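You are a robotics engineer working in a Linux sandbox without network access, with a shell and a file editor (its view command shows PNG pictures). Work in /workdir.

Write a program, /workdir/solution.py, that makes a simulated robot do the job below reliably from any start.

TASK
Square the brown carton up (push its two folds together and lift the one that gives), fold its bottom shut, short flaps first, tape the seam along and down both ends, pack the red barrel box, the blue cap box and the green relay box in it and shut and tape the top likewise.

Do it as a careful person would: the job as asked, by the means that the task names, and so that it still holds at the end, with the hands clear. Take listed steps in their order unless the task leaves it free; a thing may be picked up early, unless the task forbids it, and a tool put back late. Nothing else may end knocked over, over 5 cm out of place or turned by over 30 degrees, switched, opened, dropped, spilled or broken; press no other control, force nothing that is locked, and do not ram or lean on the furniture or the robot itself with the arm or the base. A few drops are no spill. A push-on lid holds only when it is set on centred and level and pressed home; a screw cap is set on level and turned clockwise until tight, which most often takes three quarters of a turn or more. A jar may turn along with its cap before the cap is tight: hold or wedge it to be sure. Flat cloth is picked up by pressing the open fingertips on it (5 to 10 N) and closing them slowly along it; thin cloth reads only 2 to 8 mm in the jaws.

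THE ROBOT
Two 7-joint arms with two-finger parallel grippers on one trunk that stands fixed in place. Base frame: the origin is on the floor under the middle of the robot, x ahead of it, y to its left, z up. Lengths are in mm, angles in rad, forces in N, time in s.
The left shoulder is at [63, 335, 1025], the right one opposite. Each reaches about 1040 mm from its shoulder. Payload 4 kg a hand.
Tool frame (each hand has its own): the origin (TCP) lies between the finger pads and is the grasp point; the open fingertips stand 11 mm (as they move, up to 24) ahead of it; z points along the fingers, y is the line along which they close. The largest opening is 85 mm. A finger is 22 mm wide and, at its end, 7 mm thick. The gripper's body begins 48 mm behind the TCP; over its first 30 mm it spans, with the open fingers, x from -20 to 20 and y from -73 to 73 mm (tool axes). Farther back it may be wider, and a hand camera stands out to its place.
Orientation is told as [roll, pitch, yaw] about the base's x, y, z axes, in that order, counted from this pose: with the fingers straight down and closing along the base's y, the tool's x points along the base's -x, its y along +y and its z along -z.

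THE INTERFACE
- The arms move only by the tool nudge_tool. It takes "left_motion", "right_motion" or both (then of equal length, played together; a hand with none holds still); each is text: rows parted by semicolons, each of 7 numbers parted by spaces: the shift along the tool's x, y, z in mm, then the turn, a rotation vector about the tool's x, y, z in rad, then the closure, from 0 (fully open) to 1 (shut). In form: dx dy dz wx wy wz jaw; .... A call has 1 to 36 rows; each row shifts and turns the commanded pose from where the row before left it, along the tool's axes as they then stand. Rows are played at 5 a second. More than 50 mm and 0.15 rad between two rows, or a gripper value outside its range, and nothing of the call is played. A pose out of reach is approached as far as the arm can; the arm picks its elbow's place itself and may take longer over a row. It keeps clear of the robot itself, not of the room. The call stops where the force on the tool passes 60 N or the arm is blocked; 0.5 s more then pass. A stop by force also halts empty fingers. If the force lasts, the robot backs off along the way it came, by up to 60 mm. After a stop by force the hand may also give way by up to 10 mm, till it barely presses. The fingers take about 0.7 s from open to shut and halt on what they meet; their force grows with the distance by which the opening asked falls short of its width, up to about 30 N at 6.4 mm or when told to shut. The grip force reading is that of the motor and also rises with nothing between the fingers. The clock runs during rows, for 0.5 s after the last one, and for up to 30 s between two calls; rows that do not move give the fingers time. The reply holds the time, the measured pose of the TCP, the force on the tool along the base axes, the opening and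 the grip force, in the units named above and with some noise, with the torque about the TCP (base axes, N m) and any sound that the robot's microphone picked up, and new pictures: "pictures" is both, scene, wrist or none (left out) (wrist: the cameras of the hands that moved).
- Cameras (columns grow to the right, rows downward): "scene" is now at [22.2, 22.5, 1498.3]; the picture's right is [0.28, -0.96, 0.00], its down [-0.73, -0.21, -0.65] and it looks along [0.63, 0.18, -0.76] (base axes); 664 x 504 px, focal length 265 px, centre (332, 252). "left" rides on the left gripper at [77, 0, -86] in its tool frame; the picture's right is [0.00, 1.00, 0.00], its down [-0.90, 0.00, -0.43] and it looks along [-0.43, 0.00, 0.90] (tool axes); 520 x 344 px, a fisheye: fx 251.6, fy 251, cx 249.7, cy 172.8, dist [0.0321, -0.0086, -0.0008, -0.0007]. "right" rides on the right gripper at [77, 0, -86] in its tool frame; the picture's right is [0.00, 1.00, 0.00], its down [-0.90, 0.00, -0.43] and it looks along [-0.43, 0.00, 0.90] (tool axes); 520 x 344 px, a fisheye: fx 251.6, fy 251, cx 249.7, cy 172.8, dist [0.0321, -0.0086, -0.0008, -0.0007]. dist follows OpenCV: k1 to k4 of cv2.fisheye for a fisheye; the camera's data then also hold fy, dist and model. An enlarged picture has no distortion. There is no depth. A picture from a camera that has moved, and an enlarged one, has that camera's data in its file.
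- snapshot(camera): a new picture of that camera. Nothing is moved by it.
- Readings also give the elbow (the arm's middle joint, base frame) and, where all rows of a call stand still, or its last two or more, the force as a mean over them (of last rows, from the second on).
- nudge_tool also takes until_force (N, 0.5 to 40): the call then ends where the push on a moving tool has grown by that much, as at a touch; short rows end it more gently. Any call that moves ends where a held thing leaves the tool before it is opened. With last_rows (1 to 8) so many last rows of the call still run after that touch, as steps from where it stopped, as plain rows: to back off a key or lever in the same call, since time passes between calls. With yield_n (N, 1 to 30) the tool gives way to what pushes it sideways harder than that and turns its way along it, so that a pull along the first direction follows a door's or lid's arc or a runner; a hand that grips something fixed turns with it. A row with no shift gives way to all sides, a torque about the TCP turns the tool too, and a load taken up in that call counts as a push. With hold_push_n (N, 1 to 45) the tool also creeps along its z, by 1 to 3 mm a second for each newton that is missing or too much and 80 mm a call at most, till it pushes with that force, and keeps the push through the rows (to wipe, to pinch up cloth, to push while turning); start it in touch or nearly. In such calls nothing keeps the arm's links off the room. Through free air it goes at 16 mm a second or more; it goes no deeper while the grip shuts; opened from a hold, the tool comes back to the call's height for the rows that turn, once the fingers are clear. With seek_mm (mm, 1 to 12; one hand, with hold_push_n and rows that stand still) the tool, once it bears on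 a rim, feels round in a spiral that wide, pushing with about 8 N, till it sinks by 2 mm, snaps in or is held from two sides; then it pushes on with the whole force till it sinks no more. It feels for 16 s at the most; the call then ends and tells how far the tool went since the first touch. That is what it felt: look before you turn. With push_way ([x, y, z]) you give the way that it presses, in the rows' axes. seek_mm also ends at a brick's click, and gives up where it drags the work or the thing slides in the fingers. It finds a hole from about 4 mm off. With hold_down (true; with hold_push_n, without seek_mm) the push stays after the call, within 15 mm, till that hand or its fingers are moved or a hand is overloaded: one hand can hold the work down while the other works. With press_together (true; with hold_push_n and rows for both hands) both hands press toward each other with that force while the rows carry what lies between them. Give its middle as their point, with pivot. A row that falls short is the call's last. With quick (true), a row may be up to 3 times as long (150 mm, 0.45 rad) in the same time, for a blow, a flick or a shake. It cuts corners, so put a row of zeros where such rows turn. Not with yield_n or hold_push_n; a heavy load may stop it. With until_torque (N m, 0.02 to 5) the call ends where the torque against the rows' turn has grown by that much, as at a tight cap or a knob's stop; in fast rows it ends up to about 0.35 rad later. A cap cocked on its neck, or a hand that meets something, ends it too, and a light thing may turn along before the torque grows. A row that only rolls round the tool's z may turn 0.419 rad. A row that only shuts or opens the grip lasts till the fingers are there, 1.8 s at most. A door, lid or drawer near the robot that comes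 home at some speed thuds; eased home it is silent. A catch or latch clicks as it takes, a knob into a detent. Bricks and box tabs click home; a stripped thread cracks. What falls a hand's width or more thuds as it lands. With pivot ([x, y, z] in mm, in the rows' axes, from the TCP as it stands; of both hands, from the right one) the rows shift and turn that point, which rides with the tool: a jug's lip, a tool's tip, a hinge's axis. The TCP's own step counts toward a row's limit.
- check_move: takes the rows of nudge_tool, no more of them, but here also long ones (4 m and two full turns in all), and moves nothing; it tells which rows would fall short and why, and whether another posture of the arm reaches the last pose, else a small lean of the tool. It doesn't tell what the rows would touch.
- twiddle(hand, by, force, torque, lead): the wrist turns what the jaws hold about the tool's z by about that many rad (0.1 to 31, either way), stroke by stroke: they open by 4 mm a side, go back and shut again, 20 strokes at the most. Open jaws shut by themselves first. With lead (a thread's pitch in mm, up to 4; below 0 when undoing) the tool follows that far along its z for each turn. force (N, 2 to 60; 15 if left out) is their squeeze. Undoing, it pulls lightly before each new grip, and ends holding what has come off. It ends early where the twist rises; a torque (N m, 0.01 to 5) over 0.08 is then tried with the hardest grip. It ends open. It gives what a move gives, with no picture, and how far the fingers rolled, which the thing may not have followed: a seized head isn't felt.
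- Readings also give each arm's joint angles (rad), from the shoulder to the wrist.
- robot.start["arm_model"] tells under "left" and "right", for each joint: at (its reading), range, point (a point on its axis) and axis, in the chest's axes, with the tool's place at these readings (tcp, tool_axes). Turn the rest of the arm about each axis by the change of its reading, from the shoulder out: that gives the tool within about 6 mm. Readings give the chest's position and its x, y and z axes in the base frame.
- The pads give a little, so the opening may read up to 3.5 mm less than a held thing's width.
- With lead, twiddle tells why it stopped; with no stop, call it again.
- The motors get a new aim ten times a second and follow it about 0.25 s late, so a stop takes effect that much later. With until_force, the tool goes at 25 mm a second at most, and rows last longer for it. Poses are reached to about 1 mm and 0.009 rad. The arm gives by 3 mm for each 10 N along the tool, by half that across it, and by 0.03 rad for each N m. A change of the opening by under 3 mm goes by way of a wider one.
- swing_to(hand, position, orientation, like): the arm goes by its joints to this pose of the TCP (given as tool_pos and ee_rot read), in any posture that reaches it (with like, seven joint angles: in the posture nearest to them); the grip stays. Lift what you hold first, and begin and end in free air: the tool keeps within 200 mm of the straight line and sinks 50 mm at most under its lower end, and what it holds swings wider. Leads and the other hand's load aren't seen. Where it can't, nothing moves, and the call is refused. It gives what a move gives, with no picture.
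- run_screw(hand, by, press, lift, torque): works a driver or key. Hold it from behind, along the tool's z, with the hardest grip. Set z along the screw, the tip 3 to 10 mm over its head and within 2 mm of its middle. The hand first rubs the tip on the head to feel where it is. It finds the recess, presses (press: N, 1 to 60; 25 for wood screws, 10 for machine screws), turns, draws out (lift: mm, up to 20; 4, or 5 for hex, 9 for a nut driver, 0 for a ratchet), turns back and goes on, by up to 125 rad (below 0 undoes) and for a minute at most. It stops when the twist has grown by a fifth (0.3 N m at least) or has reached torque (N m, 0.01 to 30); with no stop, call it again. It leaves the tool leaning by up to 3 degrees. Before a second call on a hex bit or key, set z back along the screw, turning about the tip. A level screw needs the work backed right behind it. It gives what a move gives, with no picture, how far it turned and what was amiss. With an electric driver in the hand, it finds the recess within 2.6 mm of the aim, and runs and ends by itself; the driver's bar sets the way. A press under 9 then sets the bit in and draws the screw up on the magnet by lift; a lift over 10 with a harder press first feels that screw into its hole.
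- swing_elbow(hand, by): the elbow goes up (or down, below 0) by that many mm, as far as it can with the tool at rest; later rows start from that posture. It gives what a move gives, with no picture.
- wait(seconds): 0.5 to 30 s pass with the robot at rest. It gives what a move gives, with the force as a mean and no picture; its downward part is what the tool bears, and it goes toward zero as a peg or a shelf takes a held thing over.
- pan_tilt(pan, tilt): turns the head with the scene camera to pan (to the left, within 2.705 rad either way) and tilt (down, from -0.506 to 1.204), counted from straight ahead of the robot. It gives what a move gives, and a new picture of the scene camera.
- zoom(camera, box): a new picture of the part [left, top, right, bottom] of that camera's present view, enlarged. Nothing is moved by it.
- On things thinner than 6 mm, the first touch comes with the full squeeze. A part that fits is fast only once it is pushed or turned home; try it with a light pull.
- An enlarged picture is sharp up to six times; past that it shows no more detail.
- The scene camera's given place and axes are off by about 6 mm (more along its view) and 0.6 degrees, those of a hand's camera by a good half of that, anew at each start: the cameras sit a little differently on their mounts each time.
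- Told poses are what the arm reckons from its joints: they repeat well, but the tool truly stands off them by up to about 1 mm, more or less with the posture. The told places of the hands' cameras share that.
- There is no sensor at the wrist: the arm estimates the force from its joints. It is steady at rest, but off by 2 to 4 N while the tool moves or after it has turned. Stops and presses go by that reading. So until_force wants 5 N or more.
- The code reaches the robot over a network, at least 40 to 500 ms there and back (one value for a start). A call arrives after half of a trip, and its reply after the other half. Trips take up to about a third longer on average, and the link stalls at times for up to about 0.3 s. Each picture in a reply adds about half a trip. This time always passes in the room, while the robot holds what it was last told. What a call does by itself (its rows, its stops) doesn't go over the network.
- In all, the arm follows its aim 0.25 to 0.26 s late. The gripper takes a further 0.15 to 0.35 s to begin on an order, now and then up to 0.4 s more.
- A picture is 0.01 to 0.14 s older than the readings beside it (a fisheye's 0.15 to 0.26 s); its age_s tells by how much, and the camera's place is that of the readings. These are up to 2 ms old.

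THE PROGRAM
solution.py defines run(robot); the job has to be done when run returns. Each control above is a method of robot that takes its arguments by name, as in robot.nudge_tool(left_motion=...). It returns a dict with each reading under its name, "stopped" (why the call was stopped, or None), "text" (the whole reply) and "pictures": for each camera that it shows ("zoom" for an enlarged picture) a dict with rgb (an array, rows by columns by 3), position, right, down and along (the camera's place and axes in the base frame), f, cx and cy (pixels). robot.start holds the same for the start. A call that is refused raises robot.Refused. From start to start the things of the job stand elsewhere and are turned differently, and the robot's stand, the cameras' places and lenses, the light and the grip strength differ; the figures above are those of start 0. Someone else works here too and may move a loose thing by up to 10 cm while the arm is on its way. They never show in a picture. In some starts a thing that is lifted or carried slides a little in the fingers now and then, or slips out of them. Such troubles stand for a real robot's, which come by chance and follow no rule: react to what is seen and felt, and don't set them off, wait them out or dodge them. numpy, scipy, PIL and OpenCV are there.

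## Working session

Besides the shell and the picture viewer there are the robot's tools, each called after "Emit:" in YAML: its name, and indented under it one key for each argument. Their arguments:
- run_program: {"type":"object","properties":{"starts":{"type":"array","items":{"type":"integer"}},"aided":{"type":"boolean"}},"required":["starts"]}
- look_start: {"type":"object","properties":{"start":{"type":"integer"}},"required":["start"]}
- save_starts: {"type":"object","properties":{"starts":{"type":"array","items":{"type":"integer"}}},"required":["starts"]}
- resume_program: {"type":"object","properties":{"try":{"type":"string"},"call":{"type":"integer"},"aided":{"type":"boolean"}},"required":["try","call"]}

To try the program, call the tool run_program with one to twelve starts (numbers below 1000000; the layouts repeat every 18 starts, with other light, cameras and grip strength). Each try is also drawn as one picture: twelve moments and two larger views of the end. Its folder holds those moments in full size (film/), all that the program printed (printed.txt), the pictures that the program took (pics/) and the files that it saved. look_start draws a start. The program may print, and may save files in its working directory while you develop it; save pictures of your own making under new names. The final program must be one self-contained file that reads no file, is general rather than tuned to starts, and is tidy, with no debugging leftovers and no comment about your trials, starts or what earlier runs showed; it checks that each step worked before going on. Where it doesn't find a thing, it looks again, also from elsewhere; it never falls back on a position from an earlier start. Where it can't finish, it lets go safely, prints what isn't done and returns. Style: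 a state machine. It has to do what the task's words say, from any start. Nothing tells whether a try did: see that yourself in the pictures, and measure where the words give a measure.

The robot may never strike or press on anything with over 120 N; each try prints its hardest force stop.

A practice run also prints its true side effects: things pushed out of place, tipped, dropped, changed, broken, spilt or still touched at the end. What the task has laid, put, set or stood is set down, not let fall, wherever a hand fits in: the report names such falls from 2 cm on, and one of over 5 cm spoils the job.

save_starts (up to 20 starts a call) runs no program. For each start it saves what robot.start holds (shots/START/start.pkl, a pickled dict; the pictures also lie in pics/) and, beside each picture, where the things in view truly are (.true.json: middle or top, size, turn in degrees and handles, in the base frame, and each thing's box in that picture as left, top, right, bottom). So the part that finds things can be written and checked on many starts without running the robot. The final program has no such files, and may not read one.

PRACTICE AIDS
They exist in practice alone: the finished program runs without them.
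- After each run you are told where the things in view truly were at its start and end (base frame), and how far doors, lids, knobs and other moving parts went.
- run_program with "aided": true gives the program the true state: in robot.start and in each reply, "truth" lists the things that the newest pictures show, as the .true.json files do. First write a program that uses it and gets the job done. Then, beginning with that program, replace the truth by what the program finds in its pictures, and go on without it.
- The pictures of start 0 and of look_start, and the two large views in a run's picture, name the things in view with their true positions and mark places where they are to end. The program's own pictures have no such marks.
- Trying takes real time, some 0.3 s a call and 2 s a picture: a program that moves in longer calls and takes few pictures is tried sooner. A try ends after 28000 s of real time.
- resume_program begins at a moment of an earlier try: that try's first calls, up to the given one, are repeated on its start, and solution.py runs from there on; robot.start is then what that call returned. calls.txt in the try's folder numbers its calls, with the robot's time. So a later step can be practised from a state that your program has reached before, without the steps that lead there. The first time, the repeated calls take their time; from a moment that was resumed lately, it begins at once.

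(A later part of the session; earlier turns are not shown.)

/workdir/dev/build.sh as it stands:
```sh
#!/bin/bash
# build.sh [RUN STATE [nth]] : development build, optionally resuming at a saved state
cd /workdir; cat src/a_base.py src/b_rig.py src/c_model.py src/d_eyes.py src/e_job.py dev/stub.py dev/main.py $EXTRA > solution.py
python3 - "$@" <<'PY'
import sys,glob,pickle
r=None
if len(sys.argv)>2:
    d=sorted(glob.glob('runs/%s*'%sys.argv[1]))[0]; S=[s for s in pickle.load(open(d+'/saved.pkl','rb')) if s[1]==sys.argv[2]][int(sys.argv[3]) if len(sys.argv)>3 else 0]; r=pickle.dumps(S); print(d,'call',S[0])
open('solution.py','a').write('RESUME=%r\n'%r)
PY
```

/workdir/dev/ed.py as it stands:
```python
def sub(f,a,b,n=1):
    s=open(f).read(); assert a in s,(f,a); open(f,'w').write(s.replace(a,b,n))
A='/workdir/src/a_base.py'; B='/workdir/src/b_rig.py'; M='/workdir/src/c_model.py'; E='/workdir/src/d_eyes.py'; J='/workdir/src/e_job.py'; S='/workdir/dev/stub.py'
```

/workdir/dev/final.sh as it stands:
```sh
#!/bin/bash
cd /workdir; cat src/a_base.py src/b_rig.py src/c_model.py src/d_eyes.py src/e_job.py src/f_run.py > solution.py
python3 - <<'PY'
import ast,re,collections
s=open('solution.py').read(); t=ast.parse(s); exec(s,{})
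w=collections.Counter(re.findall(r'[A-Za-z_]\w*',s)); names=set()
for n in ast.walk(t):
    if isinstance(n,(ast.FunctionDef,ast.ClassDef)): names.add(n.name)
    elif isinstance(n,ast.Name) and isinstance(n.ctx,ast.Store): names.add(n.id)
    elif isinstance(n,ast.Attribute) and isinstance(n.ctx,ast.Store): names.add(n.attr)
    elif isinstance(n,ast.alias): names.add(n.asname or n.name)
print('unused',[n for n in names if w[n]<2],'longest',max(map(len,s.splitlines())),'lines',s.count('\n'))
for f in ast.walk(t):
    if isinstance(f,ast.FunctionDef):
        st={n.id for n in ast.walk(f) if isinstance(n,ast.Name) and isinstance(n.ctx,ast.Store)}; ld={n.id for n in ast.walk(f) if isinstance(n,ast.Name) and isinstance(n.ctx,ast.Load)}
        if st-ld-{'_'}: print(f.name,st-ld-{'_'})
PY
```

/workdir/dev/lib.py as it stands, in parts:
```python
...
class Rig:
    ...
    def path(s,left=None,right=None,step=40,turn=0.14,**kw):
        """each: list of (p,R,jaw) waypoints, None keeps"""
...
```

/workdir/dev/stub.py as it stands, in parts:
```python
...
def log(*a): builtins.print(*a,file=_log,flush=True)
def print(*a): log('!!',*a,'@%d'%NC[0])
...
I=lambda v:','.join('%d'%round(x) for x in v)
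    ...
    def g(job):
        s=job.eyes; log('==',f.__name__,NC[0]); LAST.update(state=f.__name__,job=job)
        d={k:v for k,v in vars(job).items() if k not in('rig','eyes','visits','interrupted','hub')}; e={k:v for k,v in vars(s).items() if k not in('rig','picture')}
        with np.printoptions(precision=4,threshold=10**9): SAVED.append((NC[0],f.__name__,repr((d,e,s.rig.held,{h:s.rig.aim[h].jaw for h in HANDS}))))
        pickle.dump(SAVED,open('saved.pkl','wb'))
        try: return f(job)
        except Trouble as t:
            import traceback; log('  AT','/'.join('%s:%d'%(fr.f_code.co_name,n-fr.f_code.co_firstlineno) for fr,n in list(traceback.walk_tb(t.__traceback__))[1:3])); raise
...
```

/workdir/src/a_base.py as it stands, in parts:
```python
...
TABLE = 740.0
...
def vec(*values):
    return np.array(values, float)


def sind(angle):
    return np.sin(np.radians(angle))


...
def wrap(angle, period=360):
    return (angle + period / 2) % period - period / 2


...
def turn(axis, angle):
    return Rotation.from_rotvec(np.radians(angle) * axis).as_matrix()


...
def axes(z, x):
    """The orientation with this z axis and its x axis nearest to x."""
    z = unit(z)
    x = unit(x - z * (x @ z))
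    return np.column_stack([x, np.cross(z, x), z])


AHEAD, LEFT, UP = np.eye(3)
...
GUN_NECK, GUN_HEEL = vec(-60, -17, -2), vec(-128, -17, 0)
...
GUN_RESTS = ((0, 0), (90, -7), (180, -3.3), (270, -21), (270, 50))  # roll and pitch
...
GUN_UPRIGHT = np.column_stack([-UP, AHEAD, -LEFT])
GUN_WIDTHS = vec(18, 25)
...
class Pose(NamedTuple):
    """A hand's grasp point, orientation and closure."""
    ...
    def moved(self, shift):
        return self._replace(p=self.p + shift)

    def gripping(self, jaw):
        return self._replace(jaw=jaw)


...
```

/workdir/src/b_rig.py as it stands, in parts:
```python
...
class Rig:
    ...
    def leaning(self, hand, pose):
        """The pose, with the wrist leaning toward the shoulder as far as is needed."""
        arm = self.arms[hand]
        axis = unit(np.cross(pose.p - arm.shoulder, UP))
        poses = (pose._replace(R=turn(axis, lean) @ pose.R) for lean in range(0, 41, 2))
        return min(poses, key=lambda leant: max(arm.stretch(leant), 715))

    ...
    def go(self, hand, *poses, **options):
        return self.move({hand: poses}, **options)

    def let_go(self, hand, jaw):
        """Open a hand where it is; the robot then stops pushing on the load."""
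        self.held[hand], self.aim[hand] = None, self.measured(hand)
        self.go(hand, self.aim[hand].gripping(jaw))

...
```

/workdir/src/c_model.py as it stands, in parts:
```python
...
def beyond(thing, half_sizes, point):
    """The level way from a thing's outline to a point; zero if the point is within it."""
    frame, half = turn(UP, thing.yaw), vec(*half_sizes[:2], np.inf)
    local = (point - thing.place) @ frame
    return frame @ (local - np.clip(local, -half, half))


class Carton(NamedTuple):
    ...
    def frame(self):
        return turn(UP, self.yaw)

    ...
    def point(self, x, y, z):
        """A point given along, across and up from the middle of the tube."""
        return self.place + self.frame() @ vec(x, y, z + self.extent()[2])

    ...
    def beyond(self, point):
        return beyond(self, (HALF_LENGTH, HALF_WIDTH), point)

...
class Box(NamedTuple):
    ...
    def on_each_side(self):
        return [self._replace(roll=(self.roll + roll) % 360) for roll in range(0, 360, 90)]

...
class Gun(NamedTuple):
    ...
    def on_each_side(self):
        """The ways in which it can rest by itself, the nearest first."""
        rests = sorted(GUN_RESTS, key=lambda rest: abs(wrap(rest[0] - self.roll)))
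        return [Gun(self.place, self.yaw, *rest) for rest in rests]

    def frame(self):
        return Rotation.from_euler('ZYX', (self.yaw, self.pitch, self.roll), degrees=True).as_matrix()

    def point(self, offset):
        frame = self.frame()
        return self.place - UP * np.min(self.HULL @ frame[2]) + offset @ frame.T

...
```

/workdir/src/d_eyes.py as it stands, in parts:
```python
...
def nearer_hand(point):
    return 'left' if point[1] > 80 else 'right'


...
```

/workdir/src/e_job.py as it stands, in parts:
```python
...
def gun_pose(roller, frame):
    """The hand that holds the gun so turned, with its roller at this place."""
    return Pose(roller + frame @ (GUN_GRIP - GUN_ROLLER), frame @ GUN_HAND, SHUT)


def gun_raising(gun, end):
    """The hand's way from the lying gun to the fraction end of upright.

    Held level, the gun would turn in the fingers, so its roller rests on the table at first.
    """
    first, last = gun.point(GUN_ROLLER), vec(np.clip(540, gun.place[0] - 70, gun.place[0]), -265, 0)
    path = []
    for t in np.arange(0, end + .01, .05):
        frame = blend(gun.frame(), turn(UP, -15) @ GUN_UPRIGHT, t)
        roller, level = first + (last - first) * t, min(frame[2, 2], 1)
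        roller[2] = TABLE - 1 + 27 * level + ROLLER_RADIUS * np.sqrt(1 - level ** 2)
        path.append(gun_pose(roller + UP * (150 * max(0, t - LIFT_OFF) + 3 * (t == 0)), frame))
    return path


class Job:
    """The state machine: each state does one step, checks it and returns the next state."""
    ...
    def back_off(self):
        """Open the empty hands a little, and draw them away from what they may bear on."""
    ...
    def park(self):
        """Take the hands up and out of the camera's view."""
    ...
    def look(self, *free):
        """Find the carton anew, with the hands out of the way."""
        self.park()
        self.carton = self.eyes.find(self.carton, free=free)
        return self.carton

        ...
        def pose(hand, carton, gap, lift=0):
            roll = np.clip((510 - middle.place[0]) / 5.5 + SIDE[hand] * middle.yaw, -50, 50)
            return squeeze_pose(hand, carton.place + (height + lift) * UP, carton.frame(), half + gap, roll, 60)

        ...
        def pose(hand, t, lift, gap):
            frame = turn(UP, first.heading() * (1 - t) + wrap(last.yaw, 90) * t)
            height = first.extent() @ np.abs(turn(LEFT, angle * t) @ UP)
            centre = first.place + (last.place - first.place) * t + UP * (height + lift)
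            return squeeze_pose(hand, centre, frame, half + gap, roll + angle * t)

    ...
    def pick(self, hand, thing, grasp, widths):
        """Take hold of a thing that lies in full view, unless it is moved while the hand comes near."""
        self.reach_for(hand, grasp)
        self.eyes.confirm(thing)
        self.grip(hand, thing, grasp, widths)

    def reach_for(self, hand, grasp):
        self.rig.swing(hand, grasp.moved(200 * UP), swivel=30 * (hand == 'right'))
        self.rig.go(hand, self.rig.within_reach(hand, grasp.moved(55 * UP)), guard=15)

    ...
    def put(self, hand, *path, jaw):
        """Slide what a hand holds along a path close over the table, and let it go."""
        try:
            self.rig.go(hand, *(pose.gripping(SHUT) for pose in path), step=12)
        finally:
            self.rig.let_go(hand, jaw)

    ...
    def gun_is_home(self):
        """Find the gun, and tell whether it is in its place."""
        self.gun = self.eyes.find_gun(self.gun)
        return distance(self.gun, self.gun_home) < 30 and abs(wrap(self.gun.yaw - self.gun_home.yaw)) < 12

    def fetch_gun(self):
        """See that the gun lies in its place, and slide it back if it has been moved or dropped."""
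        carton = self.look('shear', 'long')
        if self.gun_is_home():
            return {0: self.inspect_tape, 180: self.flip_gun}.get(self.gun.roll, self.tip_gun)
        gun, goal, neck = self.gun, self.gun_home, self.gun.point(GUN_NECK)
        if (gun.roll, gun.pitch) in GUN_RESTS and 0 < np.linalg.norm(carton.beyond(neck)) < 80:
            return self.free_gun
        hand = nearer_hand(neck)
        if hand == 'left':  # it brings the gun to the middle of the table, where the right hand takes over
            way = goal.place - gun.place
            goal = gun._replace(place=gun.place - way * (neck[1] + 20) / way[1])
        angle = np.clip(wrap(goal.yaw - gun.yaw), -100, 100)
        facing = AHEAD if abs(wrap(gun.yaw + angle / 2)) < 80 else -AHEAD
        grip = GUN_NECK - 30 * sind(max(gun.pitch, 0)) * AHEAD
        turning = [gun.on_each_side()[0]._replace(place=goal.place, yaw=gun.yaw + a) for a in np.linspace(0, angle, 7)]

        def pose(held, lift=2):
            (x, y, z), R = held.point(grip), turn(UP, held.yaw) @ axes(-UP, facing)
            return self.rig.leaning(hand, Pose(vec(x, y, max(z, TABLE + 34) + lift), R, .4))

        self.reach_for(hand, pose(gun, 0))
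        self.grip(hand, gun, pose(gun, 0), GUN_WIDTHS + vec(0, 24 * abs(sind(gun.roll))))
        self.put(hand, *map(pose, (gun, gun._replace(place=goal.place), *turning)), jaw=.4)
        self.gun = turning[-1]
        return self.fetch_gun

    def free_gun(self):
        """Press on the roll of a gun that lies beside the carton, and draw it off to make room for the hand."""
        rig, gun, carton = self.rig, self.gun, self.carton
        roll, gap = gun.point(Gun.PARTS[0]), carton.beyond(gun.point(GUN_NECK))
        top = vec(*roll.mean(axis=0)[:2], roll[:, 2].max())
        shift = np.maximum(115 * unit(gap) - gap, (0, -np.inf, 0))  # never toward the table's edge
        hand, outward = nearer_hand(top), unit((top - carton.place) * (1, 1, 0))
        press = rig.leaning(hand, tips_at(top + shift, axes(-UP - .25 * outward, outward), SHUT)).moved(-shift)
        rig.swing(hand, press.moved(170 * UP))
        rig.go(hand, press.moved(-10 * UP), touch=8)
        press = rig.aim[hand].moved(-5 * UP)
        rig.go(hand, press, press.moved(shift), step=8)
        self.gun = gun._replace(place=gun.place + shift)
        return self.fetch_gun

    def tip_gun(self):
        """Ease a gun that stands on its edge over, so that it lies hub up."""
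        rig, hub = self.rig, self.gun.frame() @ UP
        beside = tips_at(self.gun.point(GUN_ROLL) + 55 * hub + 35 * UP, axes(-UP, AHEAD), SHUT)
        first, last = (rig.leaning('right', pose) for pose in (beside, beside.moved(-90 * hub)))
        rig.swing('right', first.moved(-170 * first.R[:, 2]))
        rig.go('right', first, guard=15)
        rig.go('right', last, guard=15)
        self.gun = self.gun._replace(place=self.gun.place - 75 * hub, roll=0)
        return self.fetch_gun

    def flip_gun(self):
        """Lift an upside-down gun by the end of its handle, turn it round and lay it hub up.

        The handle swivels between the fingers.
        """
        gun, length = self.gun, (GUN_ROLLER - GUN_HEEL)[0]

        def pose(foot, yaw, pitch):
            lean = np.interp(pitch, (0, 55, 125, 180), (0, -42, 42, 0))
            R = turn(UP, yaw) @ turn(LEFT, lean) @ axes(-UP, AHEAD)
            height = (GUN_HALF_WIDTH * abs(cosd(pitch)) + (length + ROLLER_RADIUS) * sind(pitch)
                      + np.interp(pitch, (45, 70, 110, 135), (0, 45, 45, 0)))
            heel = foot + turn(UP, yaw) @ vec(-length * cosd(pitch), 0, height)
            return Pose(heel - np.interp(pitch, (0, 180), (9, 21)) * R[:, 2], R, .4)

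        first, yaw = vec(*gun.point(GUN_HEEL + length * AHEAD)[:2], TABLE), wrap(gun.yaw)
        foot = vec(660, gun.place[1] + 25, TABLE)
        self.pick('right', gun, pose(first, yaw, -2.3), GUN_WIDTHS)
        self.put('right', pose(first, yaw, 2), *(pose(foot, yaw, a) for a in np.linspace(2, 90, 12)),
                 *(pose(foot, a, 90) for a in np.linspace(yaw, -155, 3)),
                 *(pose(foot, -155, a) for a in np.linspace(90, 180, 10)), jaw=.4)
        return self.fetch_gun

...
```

View /workdir/runs/103_start7214/film.png

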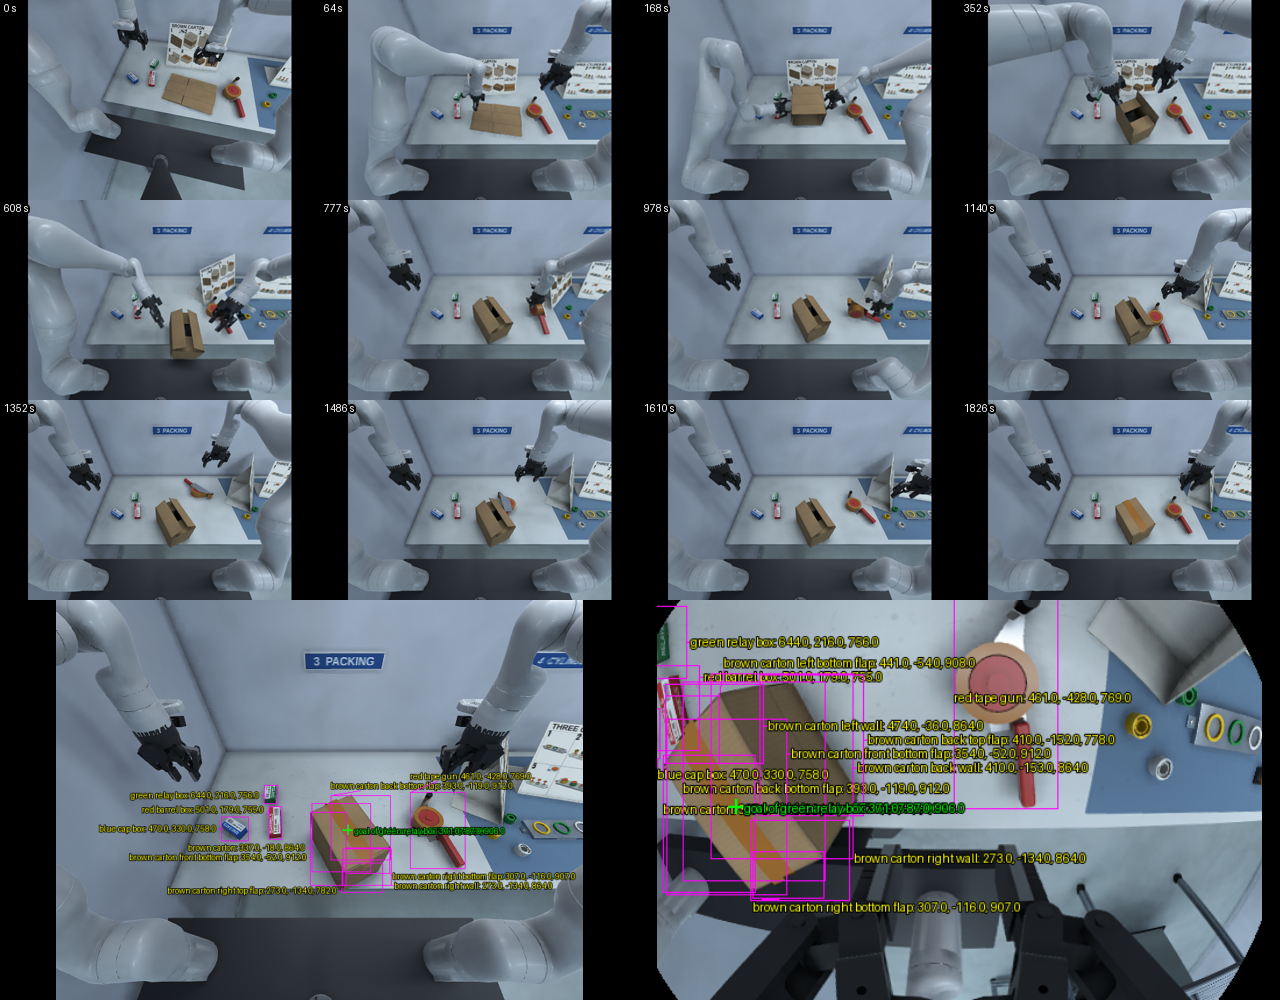

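```bash
cd /workdir && cat > /tmp/e4.py <<'EOF'
exec(open('/workdir/dev/ed.py').read())
s=open(J).read(); a=s.index('    def fetch_gun'); b=s.index('    def free_gun')
s=s[:a]+'''    def fetch_gun(self):
        """See that the gun lies in its place, and slide it back if it has been moved or dropped."""
        carton = self.look('shear', 'long')
        if self.gun_is_home():
            return {0: self.inspect_tape, 180: self.flip_gun}.get(self.gun.roll, self.tip_gun)
        gun, goal, neck = self.gun, self.gun_home, self.gun.point(GUN_NECK)
        if (gun.roll, gun.pitch) in GUN_RESTS and 0 < np.linalg.norm(carton.beyond(neck)) < 80:
            return self.free_gun
        hand, way, via = nearer_hand(neck), goal.place - gun.place, gun._replace(place=goal.place)
        if hand == 'left':  # it leads the gun lengthwise behind the carton, where the right hand takes over
            via = gun._replace(yaw=gun.yaw + wrap(90 - gun.yaw, 180))
            goal = via._replace(place=gun.place - way * (gun.place[1] + 40) / way[1])
        yaw = gun.yaw + np.clip(wrap(goal.yaw - gun.yaw), -100, 100)
        facing = AHEAD if abs(wrap((gun.yaw + yaw) / 2)) < 80 else -AHEAD
        grip = GUN_NECK - 30 * sind(max(gun.pitch, 0)) * AHEAD
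        turning = [gun.on_each_side()[0]._replace(place=goal.place, yaw=a) for a in np.linspace(via.yaw, yaw, 7)]
        grasp, *path = (self.rig.leaning(hand, over_handle(held, grip, facing)) for held in (gun, gun, via, *turning))
        self.reach_for(hand, grasp)
        self.grip(hand, gun, grasp, GUN_WIDTHS + vec(0, 24 * abs(sind(gun.roll))))
        self.put(hand, *(pose.moved(2 * UP) for pose in path), jaw=.4)
        self.gun = turning[-1]
        return self.fetch_gun

'''+s[b:]
a=s.index('    def tip_gun'); b=s.index('    def flip_gun')
s=s[:a]+'''    def tip_gun(self):
        """Take a gun that stands on its edge by the neck, and ease it over so that it lies hub up."""
        gun, grasp = self.gun, over_handle(self.gun, GUN_NECK, AHEAD)
        tilt = turn(np.cross(gun.frame() @ UP, UP), 45)
        tilted = Pose(grasp.p + 12 * UP, tilt @ grasp.R, .4)
        self.pick('right', gun, grasp, GUN_WIDTHS + vec(0, 24))
        self.put('right', tilted, jaw=.4)
        self.rig.go('right', tilted.moved(-70 * tilted.R[:, 2]), step=8)
        self.gun = gun._replace(roll=0, pitch=0)
        return self.fetch_gun

'''+s[b:]
s=s.replace('''def gun_raising(gun, end):''','''def over_handle(gun, grip, facing):
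    """The hand that reaches down to a point on the gun's handle, with its camera facing along or against the gun."""
    x, y, z = gun.point(grip)
    return Pose(vec(x, y, max(z, TABLE + 34)), turn(UP, gun.yaw) @ axes(-UP, facing), .4)


def gun_raising(gun, end):''')
open(J,'w').write(s)
EOF
python3 /tmp/e4.py; dev/final.sh; grep -n "^def wrap" -A4 src/a_base.py; grep -n "^def turn" -A4 src/a_base.py; cat dev/main.py; cat > dev/x_stop.py <<'EOF'

Job.inspect_tape=lambda job: None
EOF
python3 - <<'EOF'
import pickle,glob
exec(open('/workdir/dev/replay.py').read())
for r in ('103_start7207','103_start7211','103_start7214'):
    print(r,[l.split()[1:] for l in open(f'/workdir/runs/{r}/log.txt') if l.startswith('== tip') ],[l.split()[2] for l in open(f'/workdir/runs/{r}/log.txt') if l.startswith('== fetch') ][:3])
EOF
```

```text
unused [] longest 120 lines 1677
53:def wrap(angle, period=360):
54-    return (angle + period / 2) % period - period / 2
55-
56-
57-def distance(thing, other):
61:def turn(axis, angle):
62-    return Rotation.from_rotvec(np.radians(angle) * axis).as_matrix()
63-
64-
65-def blend(first, last, t):


def run(robot):
    robot.start.setdefault('pictures',{}); job=Job(robot); state=job.survey
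    if RESUME:
        n,name,r=pickle.loads(RESUME); NC[0]=n; d,e,job.rig.held,jaw=eval(r,dict(vars(np),**globals())); vars(job).update(d); vars(job.eyes).update(e); state=getattr(job,name); job.eyes.turn_head(0)
        for h in HANDS: job.rig.aim[h]=job.rig.aim[h].gripping(jaw[h])
    job.run(state)
103_start7207 [['tip_gun', '260'], ['tip_gun', '360'], ['tip_gun', '465'], ['tip_gun', '486']] ['190', '199', '228']
103_start7211 [['tip_gun', '370'], ['tip_gun', '488'], ['tip_gun', '607']] ['183', '185', '218']
103_start7214 [['tip_gun', '336'], ['tip_gun', '441']] ['189', '191', '214']
```

```bash
cd /workdir && python3 - <<'EOF'
exec(open('/workdir/dev/ed.py').read())
sub(J,"tilted = Pose(grasp.p + 12 * UP, tilt @ grasp.R, .4)","tilted = Pose(grasp.p + 15 * UP, tilt @ grasp.R, .4)")
EOF
EXTRA=dev/x_stop.py dev/build.sh 103_start7207 tip_gun 2
```

```text
runs/103_start7207 call 465
```

Emit:
resume_program:
  try: "103_start7207"
  call: 465
  aided: true

```text
start 7207: the program ran to its end; ended at 1265 s after 34 calls; force stops 0; side effects: none; picture: runs/104_start7207/film.png
truly, at the start (base frame, mm): brown carton middle [490.0, -67.0, 742.0], turned -98.0 degrees; red barrel box middle [333.0, 208.0, 755.0], turned 59.0 degrees; brown carton inside top [448.0, -62.0, 818.0], turned -98.0 degrees; blue cap box middle [597.0, 112.0, 758.0], turned -18.0 degrees; green relay box middle [452.0, 252.0, 756.0], turned -124.0 degrees; brown carton back wall middle [469.0, -216.0, 751.0], turned to 178.0 degrees (shut 90.0, open 0.0); brown carton back top flap middle [555.0, -228.0, 751.0], turned to 0.0 degrees (shut 90.0, open 0.0); brown carton back bottom flap middle [384.0, -204.0, 751.0], turned to 0.0 degrees (shut 90.0, open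 0.0); brown carton front top flap middle [575.0, -79.0, 742.0], turned to 0.0 degrees (shut 90.0, open 0.0); brown carton left wall middle [494.0, -33.0, 748.0], turned to 2.0 degrees (shut 90.0, open 0.0); brown carton left top flap middle [576.0, -44.0, 748.0], turned to 0.0 degrees (shut 90.0, open 0.0); brown carton front bottom flap middle [404.0, -56.0, 742.0], turned to 0.0 degrees (shut 90.0, open 0.0); brown carton left bottom flap middle [413.0, -22.0, 748.0], turned to 0.0 degrees (shut 90.0, open 0.0); red tape gun middle [459.0, -431.0, 769.0], turned 10.0 degrees; leaflet middle [791.0, -39.0, 873.0], turned -85.0 degrees
truly, at the end (base frame, mm): brown carton middle [343.0, -15.0, 864.0], turned -151.0 degrees; red barrel box middle [333.0, 208.0, 755.0], turned 59.0 degrees; brown carton inside top [380.0, -82.0, 906.0], turned -151.0 degrees; blue cap box middle [597.0, 112.0, 758.0], turned -18.0 degrees; green relay box middle [452.0, 252.0, 756.0], turned -124.0 degrees; brown carton back bottom flap middle [408.0, -120.0, 935.0], turned to 53.2 degrees (shut 90.0, open 0.0); brown carton back wall middle [423.0, -146.0, 864.0], turned to 87.6 degrees (shut 90.0, open 0.0); brown carton right bottom flap middle [318.0, -115.0, 909.0], turned to 89.1 degrees (shut 90.0, open 0.0); red tape gun middle [461.0, -431.0, 769.0], turned 10.0 degrees; brown carton right wall middle [285.0, -135.0, 864.0], turned to 92.4 degrees (shut 90.0, open 0.0); brown carton front bottom flap middle [358.0, -42.0, 935.0], turned to 53.0 degrees (shut 90.0, open 0.0); brown carton left bottom flap middle [448.0, -47.0, 908.0], turned to 89.9 degrees (shut 90.0, open 0.0); brown carton back top flap middle [423.0, -147.0, 778.0], turned to -0.5 degrees (shut 90.0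, open 0.0); brown carton left wall middle [481.0, -27.0, 864.0], turned to 92.4 degrees (shut 90.0, open 0.0); brown carton right top flap middle [285.0, -135.0, 782.0], turned to 0.0 degrees (shut 90.0, open 0.0); brown carton left top flap middle [481.0, -27.0, 782.0], turned to 0.0 degrees (shut 90.0, open 0.0)
truly, parts that move: brown carton back wall turns from 90 (shut) to 0 (open) degrees: 178 at the start, 45 to 178 on the way, 87.6 at the end; brown carton back top flap turns from 90 (shut) to 0 (open) degrees: 0 at the start, -0.5 to 2.1 on the way, -0.5 at the end; brown carton back bottom flap turns from 90 (shut) to 0 (open) degrees: 0 at the start, 0 to 90.3 on the way, 53.2 at the end; brown carton front top flap turns from 90 (shut) to 0 (open) degrees: 0 at the start, -1.4 to 1.5 on the way, 0.8 at the end; brown carton left wall turns from 90 (shut) to 0 (open) degrees: 2 at the start, 2 to 135 on the way, 92.4 at the end; brown carton left top flap turns from 90 (shut) to 0 (open) degrees: 0 at the start, 0 to 0 on the way, 0 at the end; brown carton front bottom flap turns from 90 (shut) to 0 (open) degrees: 0 at the start, 0 to 90.3 on the way, 53 at the end; brown carton left bottom flap turns from 90 (shut) to 0 (open) degrees: 0 at the start, 0 to 149.1 on the way, 89.9 at the end
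```

```bash
cd /workdir && cut -c1-130 runs/104_start7207/log.txt; head -16 runs/104_start7207/trace.txt | cut -c1-170 | tail -9; EXTRA=dev/x_stop.py dev/build.sh 103_start7214 fetch_gun 1
```

```text
== tip_gun 466
  SEE c orange 447,-566,-41,90,-7 m0.29 e-8,-19,1
  AT tip_gun:5/pick:3
!! tip_gun: the tape gun has moved @470
== recover 470
== fetch_gun 472
  see m invert 382,-81,28,-5,92,57 m0.05 e-1,0,-1
  DOWN 452,-546,-41,2,0 m0.27 m0.11 t455,-547,769,-42,0
  DOWN 452,-546,-41,0,0 m0.26 m0.14 t455,-547,769,-42,0
  INHAND red tape  11,0,-20 tilt 0 @493 fetch_gun:19/put:3 w22
== fetch_gun 494
  see m invert 382,-81,28,-5,92,56 m0.05 e-1,0,-1
  see m orange 461,-431,10,0,0 m0.11 e0,0,0
474 swing_t fetch_gun:2/look:2/park:10 t1209 l p430,350,1090 q-6,14,0,156,0,144,6 F2,0,1 w43| r p430,-349,1090 q-4,14,1,156,0,144,5 F-2,0,-2 w51| C343,-15,864 y-151 t90 B
475 nudge_t fetch_gun:2/look:2/park:10 t1210 l p430,350,1090 q-6,14,0,156,0,144,6 F2,-1,1 w43| r p430,-350,1090 q-4,14,1,156,0,144,6 F-1,0,-1 w42| C343,-15,864 y-151 t90 
479 pan_til fetch_gun:3/gun_is_home:2 t1214 l p430,350,1090 q-6,14,0,156,0,144,6 F2,-1,1 w43| r p430,-350,1090 q-4,14,1,156,0,144,6 F-1,0,-1 w42| C343,-15,864 y-151 t90 B
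481 swing_t fetch_gun:3/gun_is_home:2 t1218 l p430,350,1090 q-6,14,0,156,0,144,6 F2,-1,0 w43| r p308,-505,1080 q-62,-7,6,182,-6,131,69 F-2,0,-2 w42| C343,-15,864 y-151 t9
482 nudge_t fetch_gun:3/gun_is_home:2 t1220 l p430,350,1090 q-6,14,0,156,0,144,6 F2,-1,0 w43| r p308,-505,1080 q-61,-7,6,182,-6,131,69 F-2,0,-1 w85| C343,-15,864 y-151 t9
485 pan_til fetch_gun:3/gun_is_home:2 t1222 l p430,350,1090 q-6,14,0,156,0,144,6 F2,-1,0 w43| r p308,-505,1080 q-61,-7,6,182,-6,131,69 F-2,0,-1 w85| C343,-15,864 y-151 t9
486 swing_t fetch_gun:3/gun_is_home:2 t1225 l p430,350,1090 q-6,14,0,156,0,144,6 F3,-2,1 w43| r p430,-350,1090 q-10,14,-4,156,1,144,5 F-2,-1,-1 w85| C343,-15,864 y-151 t9
487 nudge_t fetch_gun:3/gun_is_home:2 t1228 l p430,350,1090 q-6,14,0,156,0,144,6 F3,-2,1 w43| r p430,-350,1090 q-10,14,-4,156,1,144,5 F-2,-1,0 w42| C343,-15,864 y-151 t90
488 swing_t fetch_gun:17/reach_for:1 t1234 l p430,350,1090 q-6,14,0,156,0,144,6 F3,-2,0 w43| r p395,-520,974 q-127,47,-109,178,45,118,-66 F-3,0,-1 w42| C343,-15,864 y-151
runs/103_start7214 call 191
```

Emit:
resume_program:
  try: "103_start7214"
  call: 191
  aided: true

```text
start 7214: the program ran to its end; ended at 570 s after 53 calls; force stops 0; side effects: none; picture: runs/105_start7214/film.png
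truly, at the start (base frame, mm): brown carton middle [458.0, -50.0, 742.0], turned -99.0 degrees; red barrel box middle [501.0, 179.0, 755.0], turned 8.0 degrees; brown carton inside top [417.0, -44.0, 818.0], turned -99.0 degrees; blue cap box middle [470.0, 330.0, 758.0], turned 57.0 degrees; green relay box middle [652.0, 195.0, 756.0], turned 164.0 degrees; brown carton back top flap middle [520.0, -212.0, 751.0], turned to 0.0 degrees (shut 90.0, open 0.0); brown carton back wall middle [435.0, -198.0, 751.0], turned to 178.0 degrees (shut 90.0, open 0.0); brown carton front top flap middle [544.0, -64.0, 742.0], turned to 0.0 degrees (shut 90.0, open 0.0); brown carton left top flap middle [545.0, -29.0, 748.0], turned to 0.0 degrees (shut 90.0, open 0.0); brown carton left wall middle [464.0, -16.0, 748.0], turned to 2.0 degrees (shut 90.0, open 0.0); brown carton back bottom flap middle [349.0, -185.0, 751.0], turned to 0.0 degrees (shut 90.0, open 0.0); leaflet middle [772.0, -105.0, 873.0], turned -86.0 degrees; brown carton front bottom flap middle [373.0, -37.0, 742.0], turned to 0.0 degrees (shut 90.0, open 0.0); brown carton left bottom flap middle [383.0, -3.0, 748.0], turned to 0.0 degrees (shut 90.0, open 0.0); red tape gun middle [459.0, -431.0, 769.0], turned 10.0 degrees
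truly, at the end (base frame, mm): brown carton middle [336.0, -67.0, 864.0], turned 173.0 degrees; red barrel box middle [468.0, 172.0, 755.0], turned 12.0 degrees; brown carton inside top [326.0, -143.0, 906.0], turned 173.0 degrees; blue cap box middle [470.0, 330.0, 758.0], turned 57.0 degrees; green relay box middle [571.0, 207.0, 756.0], turned 164.0 degrees; brown carton back bottom flap middle [316.0, -189.0, 935.0], turned to 53.0 degrees (shut 90.0, open 0.0); brown carton left bottom flap middle [397.0, -152.0, 909.0], turned to 88.4 degrees (shut 90.0, open 0.0); brown carton back wall middle [312.0, -219.0, 864.0], turned to 91.7 degrees (shut 90.0, open 0.0); brown carton left wall middle [435.0, -158.0, 864.0], turned to 88.3 degrees (shut 90.0, open 0.0); brown carton front bottom flap middle [332.0, -98.0, 935.0], turned to 52.9 degrees (shut 90.0, open 0.0); brown carton right bottom flap middle [251.0, -135.0, 907.0], turned to 91.2 degrees (shut 90.0, open 0.0); red tape gun middle [459.0, -433.0, 769.0], turned 10.0 degrees; brown carton back top flap middle [312.0, -218.0, 778.0], turned to 1.1 degrees (shut 90.0, open 0.0); brown carton left top flap middle [435.0, -158.0, 782.0], turned to -0.2 degrees (shut 90.0, open 0.0); brown carton right wall middle [213.0, -129.0, 864.0], turned to 88.3 degrees (shut 90.0, open 0.0); brown carton front top flap middle [336.0, -68.0, 778.0], turned to 0.7 degrees (shut 90.0, open 0.0)
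truly, parts that move: brown carton back top flap turns from 90 (shut) to 0 (open) degrees: 0 at the start, -0.3 to 2.6 on the way, 1.1 at the end; brown carton back wall turns from 90 (shut) to 0 (open) degrees: 178 at the start, 45 to 178 on the way, 91.7 at the end; brown carton front top flap turns from 90 (shut) to 0 (open) degrees: 0 at the start, -0.2 to 1.3 on the way, 0.7 at the end; brown carton left top flap turns from 90 (shut) to 0 (open) degrees: 0 at the start, -0.2 to 0 on the way, -0.2 at the end; brown carton left wall turns from 90 (shut) to 0 (open) degrees: 2 at the start, 2 to 135 on the way, 88.3 at the end; brown carton back bottom flap turns from 90 (shut) to 0 (open) degrees: 0 at the start, -0.1 to 90.3 on the way, 53 at the end; brown carton front bottom flap turns from 90 (shut) to 0 (open) degrees: 0 at the start, 0 to 90.3 on the way, 52.9 at the end; brown carton left bottom flap turns from 90 (shut) to 0 (open) degrees: 0 at the start, -0.3 to 146.4 on the way, 88.4 at the end
```

```bash
cd /workdir && cut -c1-130 runs/105_start7214/log.txt; python3 - <<'EOF'
import glob,numpy as np,cv2
from PIL import Image
F=sorted(glob.glob('/workdir/runs/105_start7214/film/*.png')); print(len(F))
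ims=[cv2.resize(np.array(Image.open(f).convert('RGB'))[120:440,130:560],(323,240),interpolation=cv2.INTER_AREA) for f in F[:12][::]]
ims=ims[2:10]
Image.fromarray(np.vstack([np.hstack(ims[k:k+4]) for k in (0,4)])).save('/workdir/pics/m.png')
EOF
```

```text
== fetch_gun 192
  see m invert 381,-80,26,-2,92,56 m0.07 e-1,1,0
  DOWN 675,153,-158,1,-1 m0.17 m0.14 t676,153,769,-158,0
  DOWN 677,153,-157,0,0 m0.18 m0.14 t676,153,769,-158,0
  INHAND red tape  -62,18,5 tilt 1 @214 fetch_gun:19/put:3 w22
== fetch_gun 215
  see m invert 384,-81,25,-1,92,59 m0.12 e1,0,-1
  SEE m orange 605,-40,-90,0,0 m0.19 e
  DOWN 603,-40,-90,4,0 m0.31 m0.16 None
  DOWN 603,-40,-90,0,0 m0.31 m0.23 None
  INHAND red tape  9,1,-19 tilt 0 @235 fetch_gun:19/put:3 w22
== fetch_gun 238
  see m invert 325,-143,-8,0,92,114 m0.08 e1,0,-1
  see m invert 325,-143,-8,1,92,122 m0.08 e1,0,-1
  see m orange 460,-432,11,0,0 m0.11 e1,1,1
12
```

View /workdir/pics/m.png

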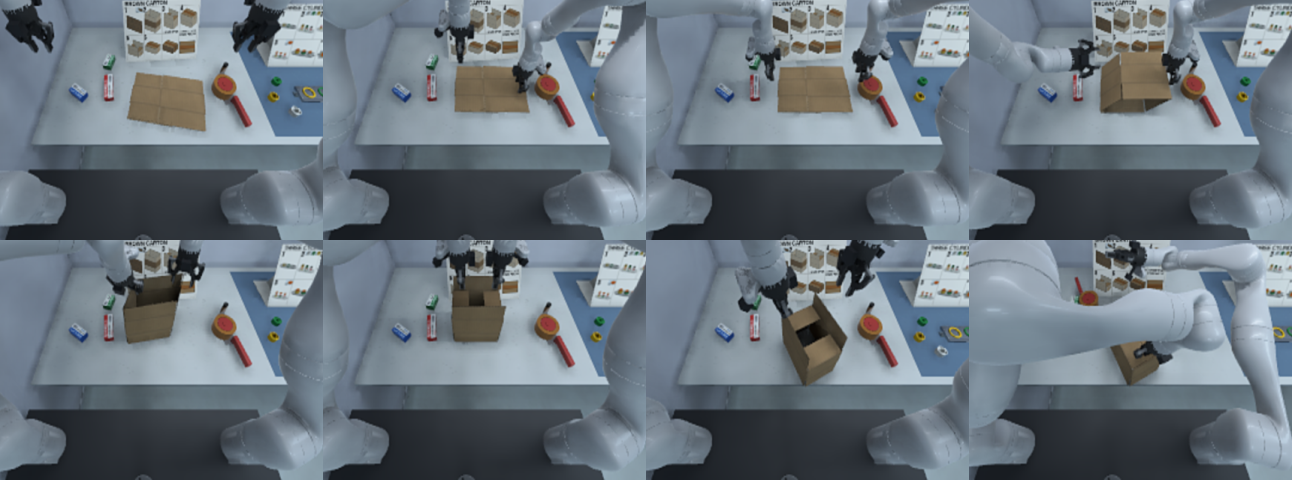

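```bash
cd /workdir && python3 - <<'EOF'
exec(open('/workdir/dev/ed.py').read())
sub(J,"""        hand, way, via = nearer_hand(neck), goal.place - gun.place, gun._replace(place=goal.place)
        if hand == 'left':  # it leads the gun lengthwise behind the carton, where the right hand takes over
""","""        hand, way = nearer_hand(neck), goal.place - gun.place
        if hand == 'right':  # sideways first, to get round the carton
            via = gun._replace(place=gun.place + way[1] * LEFT)
        else:  # lengthwise to behind the carton, where the right hand takes over
""")
EOF
cat > dev/x_edge.py <<'EOF'

# practice only: stand the gun on an edge
LEANS=[-50,48,-55,48,-45]
def edge(job):
    if not LEANS: return None
    rig=job.rig; job.park(); job.gun_is_home(); path=gun_raising(job.gun,1); job.interrupted=None
    try:
        job.pick('right',job.gun,path[0].gripping(.4),GUN_WIDTHS); rig.go('right',*path,step=12)
        lean=LEANS.pop(0); h=job.gun_home.place
        rig.go('right',gun_pose(vec(h[0]+(110 if lean<0 else 10),h[1]+110,TABLE+35),turn(UP,10)@turn(LEFT,lean)@GUN_UPRIGHT),step=12)
        log('  DROP edge',lean,'0'); rig.let_go('right',.45); a=rig.aim['right']; rig.go('right',a.moved(-60*a.R[:,2]+20*UP))
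    except Trouble as t:
        log('  DROP fail',str(t).replace(' ','_')[:40],'0')
        if rig.held['right']: rig.let_go('right',.45)
        job.back_off()
    job.visits.clear(); return job.fetch_gun
edge.__name__='inspect_tape'
Job.square=Job.inspect_tape=edge
_gh=Job.gun_is_home
def gh(job):
    r=_gh(job); g=job.gun
    log('  G',I([*g.place[:2],*g[1:]]) if not r or g.roll else 'home')
    return r
Job.gun_is_home=gh
EOF
dev/final.sh; EXTRA=dev/x_edge.py dev/build.sh
```

```text
unused [] longest 120 lines 1679
```

Emit:
run_program:
  starts: [7207,7210,7204]
  aided: true

```text
start 7207: the program ran to its end; ended at 1112 s after 461 calls; force stops 0; side effects: none; picture: runs/106_start7207/film.png
truly, at the start (base frame, mm): brown carton middle [490.0, -67.0, 742.0], turned -98.0 degrees; red barrel box middle [333.0, 208.0, 755.0], turned 59.0 degrees; brown carton inside top [448.0, -62.0, 818.0], turned -98.0 degrees; blue cap box middle [597.0, 112.0, 758.0], turned -18.0 degrees; green relay box middle [452.0, 252.0, 756.0], turned -124.0 degrees; brown carton back wall middle [469.0, -216.0, 751.0], turned to 178.0 degrees (shut 90.0, open 0.0); brown carton back top flap middle [555.0, -228.0, 751.0], turned to 0.0 degrees (shut 90.0, open 0.0); brown carton back bottom flap middle [384.0, -204.0, 751.0], turned to 0.0 degrees (shut 90.0, open 0.0); brown carton front top flap middle [575.0, -79.0, 742.0], turned to 0.0 degrees (shut 90.0, open 0.0); brown carton left wall middle [494.0, -33.0, 748.0], turned to 2.0 degrees (shut 90.0, open 0.0); brown carton left top flap middle [576.0, -44.0, 748.0], turned to 0.0 degrees (shut 90.0, open 0.0); brown carton front bottom flap middle [404.0, -56.0, 742.0], turned to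 0.0 degrees (shut 90.0, open 0.0); brown carton left bottom flap middle [413.0, -22.0, 748.0], turned to 0.0 degrees (shut 90.0, open 0.0); red tape gun middle [459.0, -431.0, 769.0], turned 10.0 degrees; leaflet middle [791.0, -39.0, 873.0], turned -85.0 degrees
truly, at the end (base frame, mm): red barrel box middle [333.0, 208.0, 755.0], turned 59.0 degrees; brown carton inside top [463.0, 32.0, 818.0], turned -106.0 degrees; blue cap box middle [602.0, 134.0, 758.0], turned -25.0 degrees; green relay box middle [452.0, 252.0, 756.0], turned -124.0 degrees; red tape gun middle [459.0, -431.0, 769.0], turned 10.0 degrees; brown carton back wall middle [462.0, -124.0, 751.0], turned to 178.0 degrees (shut 90.0, open 0.0); brown carton back top flap middle [545.0, -148.0, 751.0], turned to 0.4 degrees (shut 90.0, open 0.0); brown carton back bottom flap middle [379.0, -100.0, 751.0], turned to 0.1 degrees (shut 90.0, open 0.0); brown carton left bottom flap middle [433.0, 77.0, 748.0], turned to 0.3 degrees (shut 90.0, open 0.0)
truly, parts that move: brown carton back wall turns from 90 (shut) to 0 (open) degrees: 178 at the start, 178 to 178 on the way, 178 at the end; brown carton back top flap turns from 90 (shut) to 0 (open) degrees: 0 at the start, 0 to 0.4 on the way, 0.4 at the end; brown carton back bottom flap turns from 90 (shut) to 0 (open) degrees: 0 at the start, 0 to 0.1 on the way, 0.1 at the end; brown carton front top flap turns from 90 (shut) to 0 (open) degrees: 0 at the start, 0 to 0.1 on the way, -0 at the end; brown carton left wall turns from 90 (shut) to 0 (open) degrees: 2 at the start, 2 to 2 on the way, 2 at the end; brown carton left top flap turns from 90 (shut) to 0 (open) degrees: 0 at the start, 0 to 0.4 on the way, 0.4 at the end; brown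 carton front bottom flap turns from 90 (shut) to 0 (open) degrees: 0 at the start, 0 to 0.1 on the way, 0.1 at the end; brown carton left bottom flap turns from 90 (shut) to 0 (open) degrees: 0 at the start, 0 to 0.3 on the way, 0.3 at the end

start 7210: the program ran to its end; ended at 959 s after 638 calls; force stops 0; side effects: none; picture: runs/106_start7210/film.png
truly, at the start (base frame, mm): brown carton middle [626.0, -5.0, 742.0], turned -74.0 degrees; red barrel box middle [527.0, 199.0, 755.0], turned -140.0 degrees; brown carton inside top [586.0, -16.0, 818.0], turned -74.0 degrees; blue cap box middle [683.0, 193.0, 758.0], turned 76.0 degrees; green relay box middle [681.0, 364.0, 756.0], turned 117.0 degrees; brown carton back bottom flap middle [583.0, -172.0, 751.0], turned to 0.0 degrees (shut 90.0, open 0.0); brown carton front bottom flap middle [543.0, -28.0, 742.0], turned to 0.0 degrees (shut 90.0, open 0.0); brown carton left bottom flap middle [537.0, 7.0, 748.0], turned to 0.0 degrees (shut 90.0, open 0.0); brown carton back wall middle [666.0, -149.0, 751.0], turned to 178.0 degrees (shut 90.0, open 0.0); brown carton left wall middle [617.0, 29.0, 748.0], turned to 2.0 degrees (shut 90.0, open 0.0); brown carton left top flap middle [696.0, 51.0, 748.0], turned to 0.0 degrees (shut 90.0, open 0.0); brown carton back top flap middle [749.0, -126.0, 751.0], turned to 0.0 degrees (shut 90.0, open 0.0); brown carton front top flap middle [709.0, 19.0, 742.0], turned to 0.0 degrees (shut 90.0, open 0.0)
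truly, at the end (base frame, mm): red barrel box middle [527.0, 199.0, 755.0], turned -140.0 degrees; brown carton inside top [541.0, -1.0, 822.0], turned -93.0 degrees; blue cap box middle [683.0, 193.0, 758.0], turned 76.0 degrees; green relay box middle [681.0, 364.0, 756.0], turned 117.0 degrees; red tape gun middle [656.0, -228.0, 791.0], turned -24.0 degrees; brown carton back bottom flap middle [488.0, -146.0, 749.0], turned to 0.1 degrees (shut 90.0, open 0.0); brown carton back wall middle [574.0, -151.0, 750.0], turned to 178.0 degrees (shut 90.0, open 0.0)
truly, parts that move: brown carton back bottom flap turns from 90 (shut) to 0 (open) degrees: 0 at the start, 0 to 0.1 on the way, 0.1 at the end; brown carton front bottom flap turns from 90 (shut) to 0 (open) degrees: 0 at the start, 0 to 0.1 on the way, -0 at the end; brown carton left bottom flap turns from 90 (shut) to 0 (open) degrees: 0 at the start, 0 to 0.4 on the way, 0.3 at the end; brown carton back wall turns from 90 (shut) to 0 (open) degrees: 178 at the start, 178 to 178 on the way, 178 at the end; brown carton left wall turns from 90 (shut) to 0 (open) degrees: 2 at the start, 2 to 2 on the way, 2 at the end; brown carton left top flap turns from 90 (shut) to 0 (open) degrees: 0 at the start, 0 to 0.4 on the way, 0.4 at the end; brown carton back top flap turns from 90 (shut) to 0 (open) degrees: 0 at the start, 0 to 0.5 on the way, 0.4 at the end; brown carton front top flap turns from 90 (shut) to 0 (open) degrees: 0 at the start, -0.1 to 0.1 on the way, -0.1 at the end

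start 7204: the program ran to its end; ended at 1084 s after 476 calls; force stops 0; side effects: none; picture: runs/106_start7204/film.png
truly, at the start (base frame, mm): brown carton middle [535.0, 33.0, 742.0], turned -113.0 degrees; red barrel box middle [441.0, 229.0, 755.0], turned 166.0 degrees; brown carton inside top [496.0, 50.0, 818.0], turned -113.0 degrees; blue cap box middle [605.0, 215.0, 758.0], turned 99.0 degrees; green relay box middle [744.0, 297.0, 756.0], turned -71.0 degrees; brown carton back wall middle [477.0, -104.0, 751.0], turned to 178.0 degrees (shut 90.0, open 0.0); brown carton back bottom flap middle [397.0, -71.0, 751.0], turned to 0.0 degrees (shut 90.0, open 0.0); brown carton back top flap middle [556.0, -138.0, 751.0], turned to 0.0 degrees (shut 90.0, open 0.0); brown carton front bottom flap middle [456.0, 67.0, 742.0], turned to 0.0 degrees (shut 90.0, open 0.0); brown carton left wall middle [549.0, 66.0, 748.0], turned to 2.0 degrees (shut 90.0, open 0.0); brown carton left bottom flap middle [473.0, 98.0, 748.0], turned to 0.0 degrees (shut 90.0, open 0.0); brown carton front top flap middle [615.0, 0.0, 742.0], turned to 0.0 degrees (shut 90.0, open 0.0); brown carton left top flap middle [625.0, 34.0, 748.0], turned to 0.0 degrees (shut 90.0, open 0.0); leaflet middle [840.0, -31.0, 873.0], turned -83.0 degrees; red tape gun middle [559.0, -431.0, 769.0], turned 10.0 degrees
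truly, at the end (base frame, mm): brown carton middle [482.0, 69.0, 742.0], turned -92.0 degrees; red barrel box middle [441.0, 229.0, 755.0], turned 166.0 degrees; brown carton inside top [440.0, 70.0, 818.0], turned -92.0 degrees; blue cap box middle [606.0, 219.0, 758.0], turned 99.0 degrees; green relay box middle [744.0, 297.0, 756.0], turned -71.0 degrees; red tape gun middle [425.0, -471.0, 782.0], turned 7.0 degrees; brown carton right wall middle [477.0, -116.0, 744.0], turned to 2.0 degrees (shut 90.0, open 0.0); brown carton left bottom flap middle [401.0, 106.0, 748.0], turned to 0.1 degrees (shut 90.0, open 0.0); brown carton left wall middle [483.0, 104.0, 748.0], turned to 2.0 degrees (shut 90.0, open 0.0); brown carton back wall middle [478.0, -81.0, 751.0], turned to 178.0 degrees (shut 90.0, open 0.0); brown carton right top flap middle [560.0, -118.0, 744.0], turned to 0.0 degrees (shut 90.0, open 0.0); brown carton back bottom flap middle [392.0, -78.0, 751.0], turned to 0.4 degrees (shut 90.0, open 0.0); brown carton left top flap middle [566.0, 102.0, 748.0], turned to 0.3 degrees (shut 90.0, open 0.0); brown carton front bottom flap middle [396.0, 71.0, 742.0], turned to 0.3 degrees (shut 90.0, open 0.0)
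truly, parts that move: brown carton back wall turns from 90 (shut) to 0 (open) degrees: 178 at the start, 178 to 178 on the way, 178 at the end; brown carton back bottom flap turns from 90 (shut) to 0 (open) degrees: 0 at the start, -0.5 to 0.4 on the way, 0.4 at the end; brown carton back top flap turns from 90 (shut) to 0 (open) degrees: 0 at the start, 0 to 0.8 on the way, 0.4 at the end; brown carton front bottom flap turns from 90 (shut) to 0 (open) degrees: 0 at the start, 0 to 1 on the way, 0.3 at the end; brown carton left wall turns from 90 (shut) to 0 (open) degrees: 2 at the start, 2 to 2 on the way, 2 at the end; brown carton left bottom flap turns from 90 (shut) to 0 (open) degrees: 0 at the start, -0.6 to 0.1 on the way, 0.1 at the end; brown carton front top flap turns from 90 (shut) to 0 (open) degrees: 0 at the start, 0 to 0.1 on the way, -0 at the end; brown carton left top flap turns from 90 (shut) to 0 (open) degrees: 0 at the start, 0 to 0.4 on the way, 0.3 at the end
```

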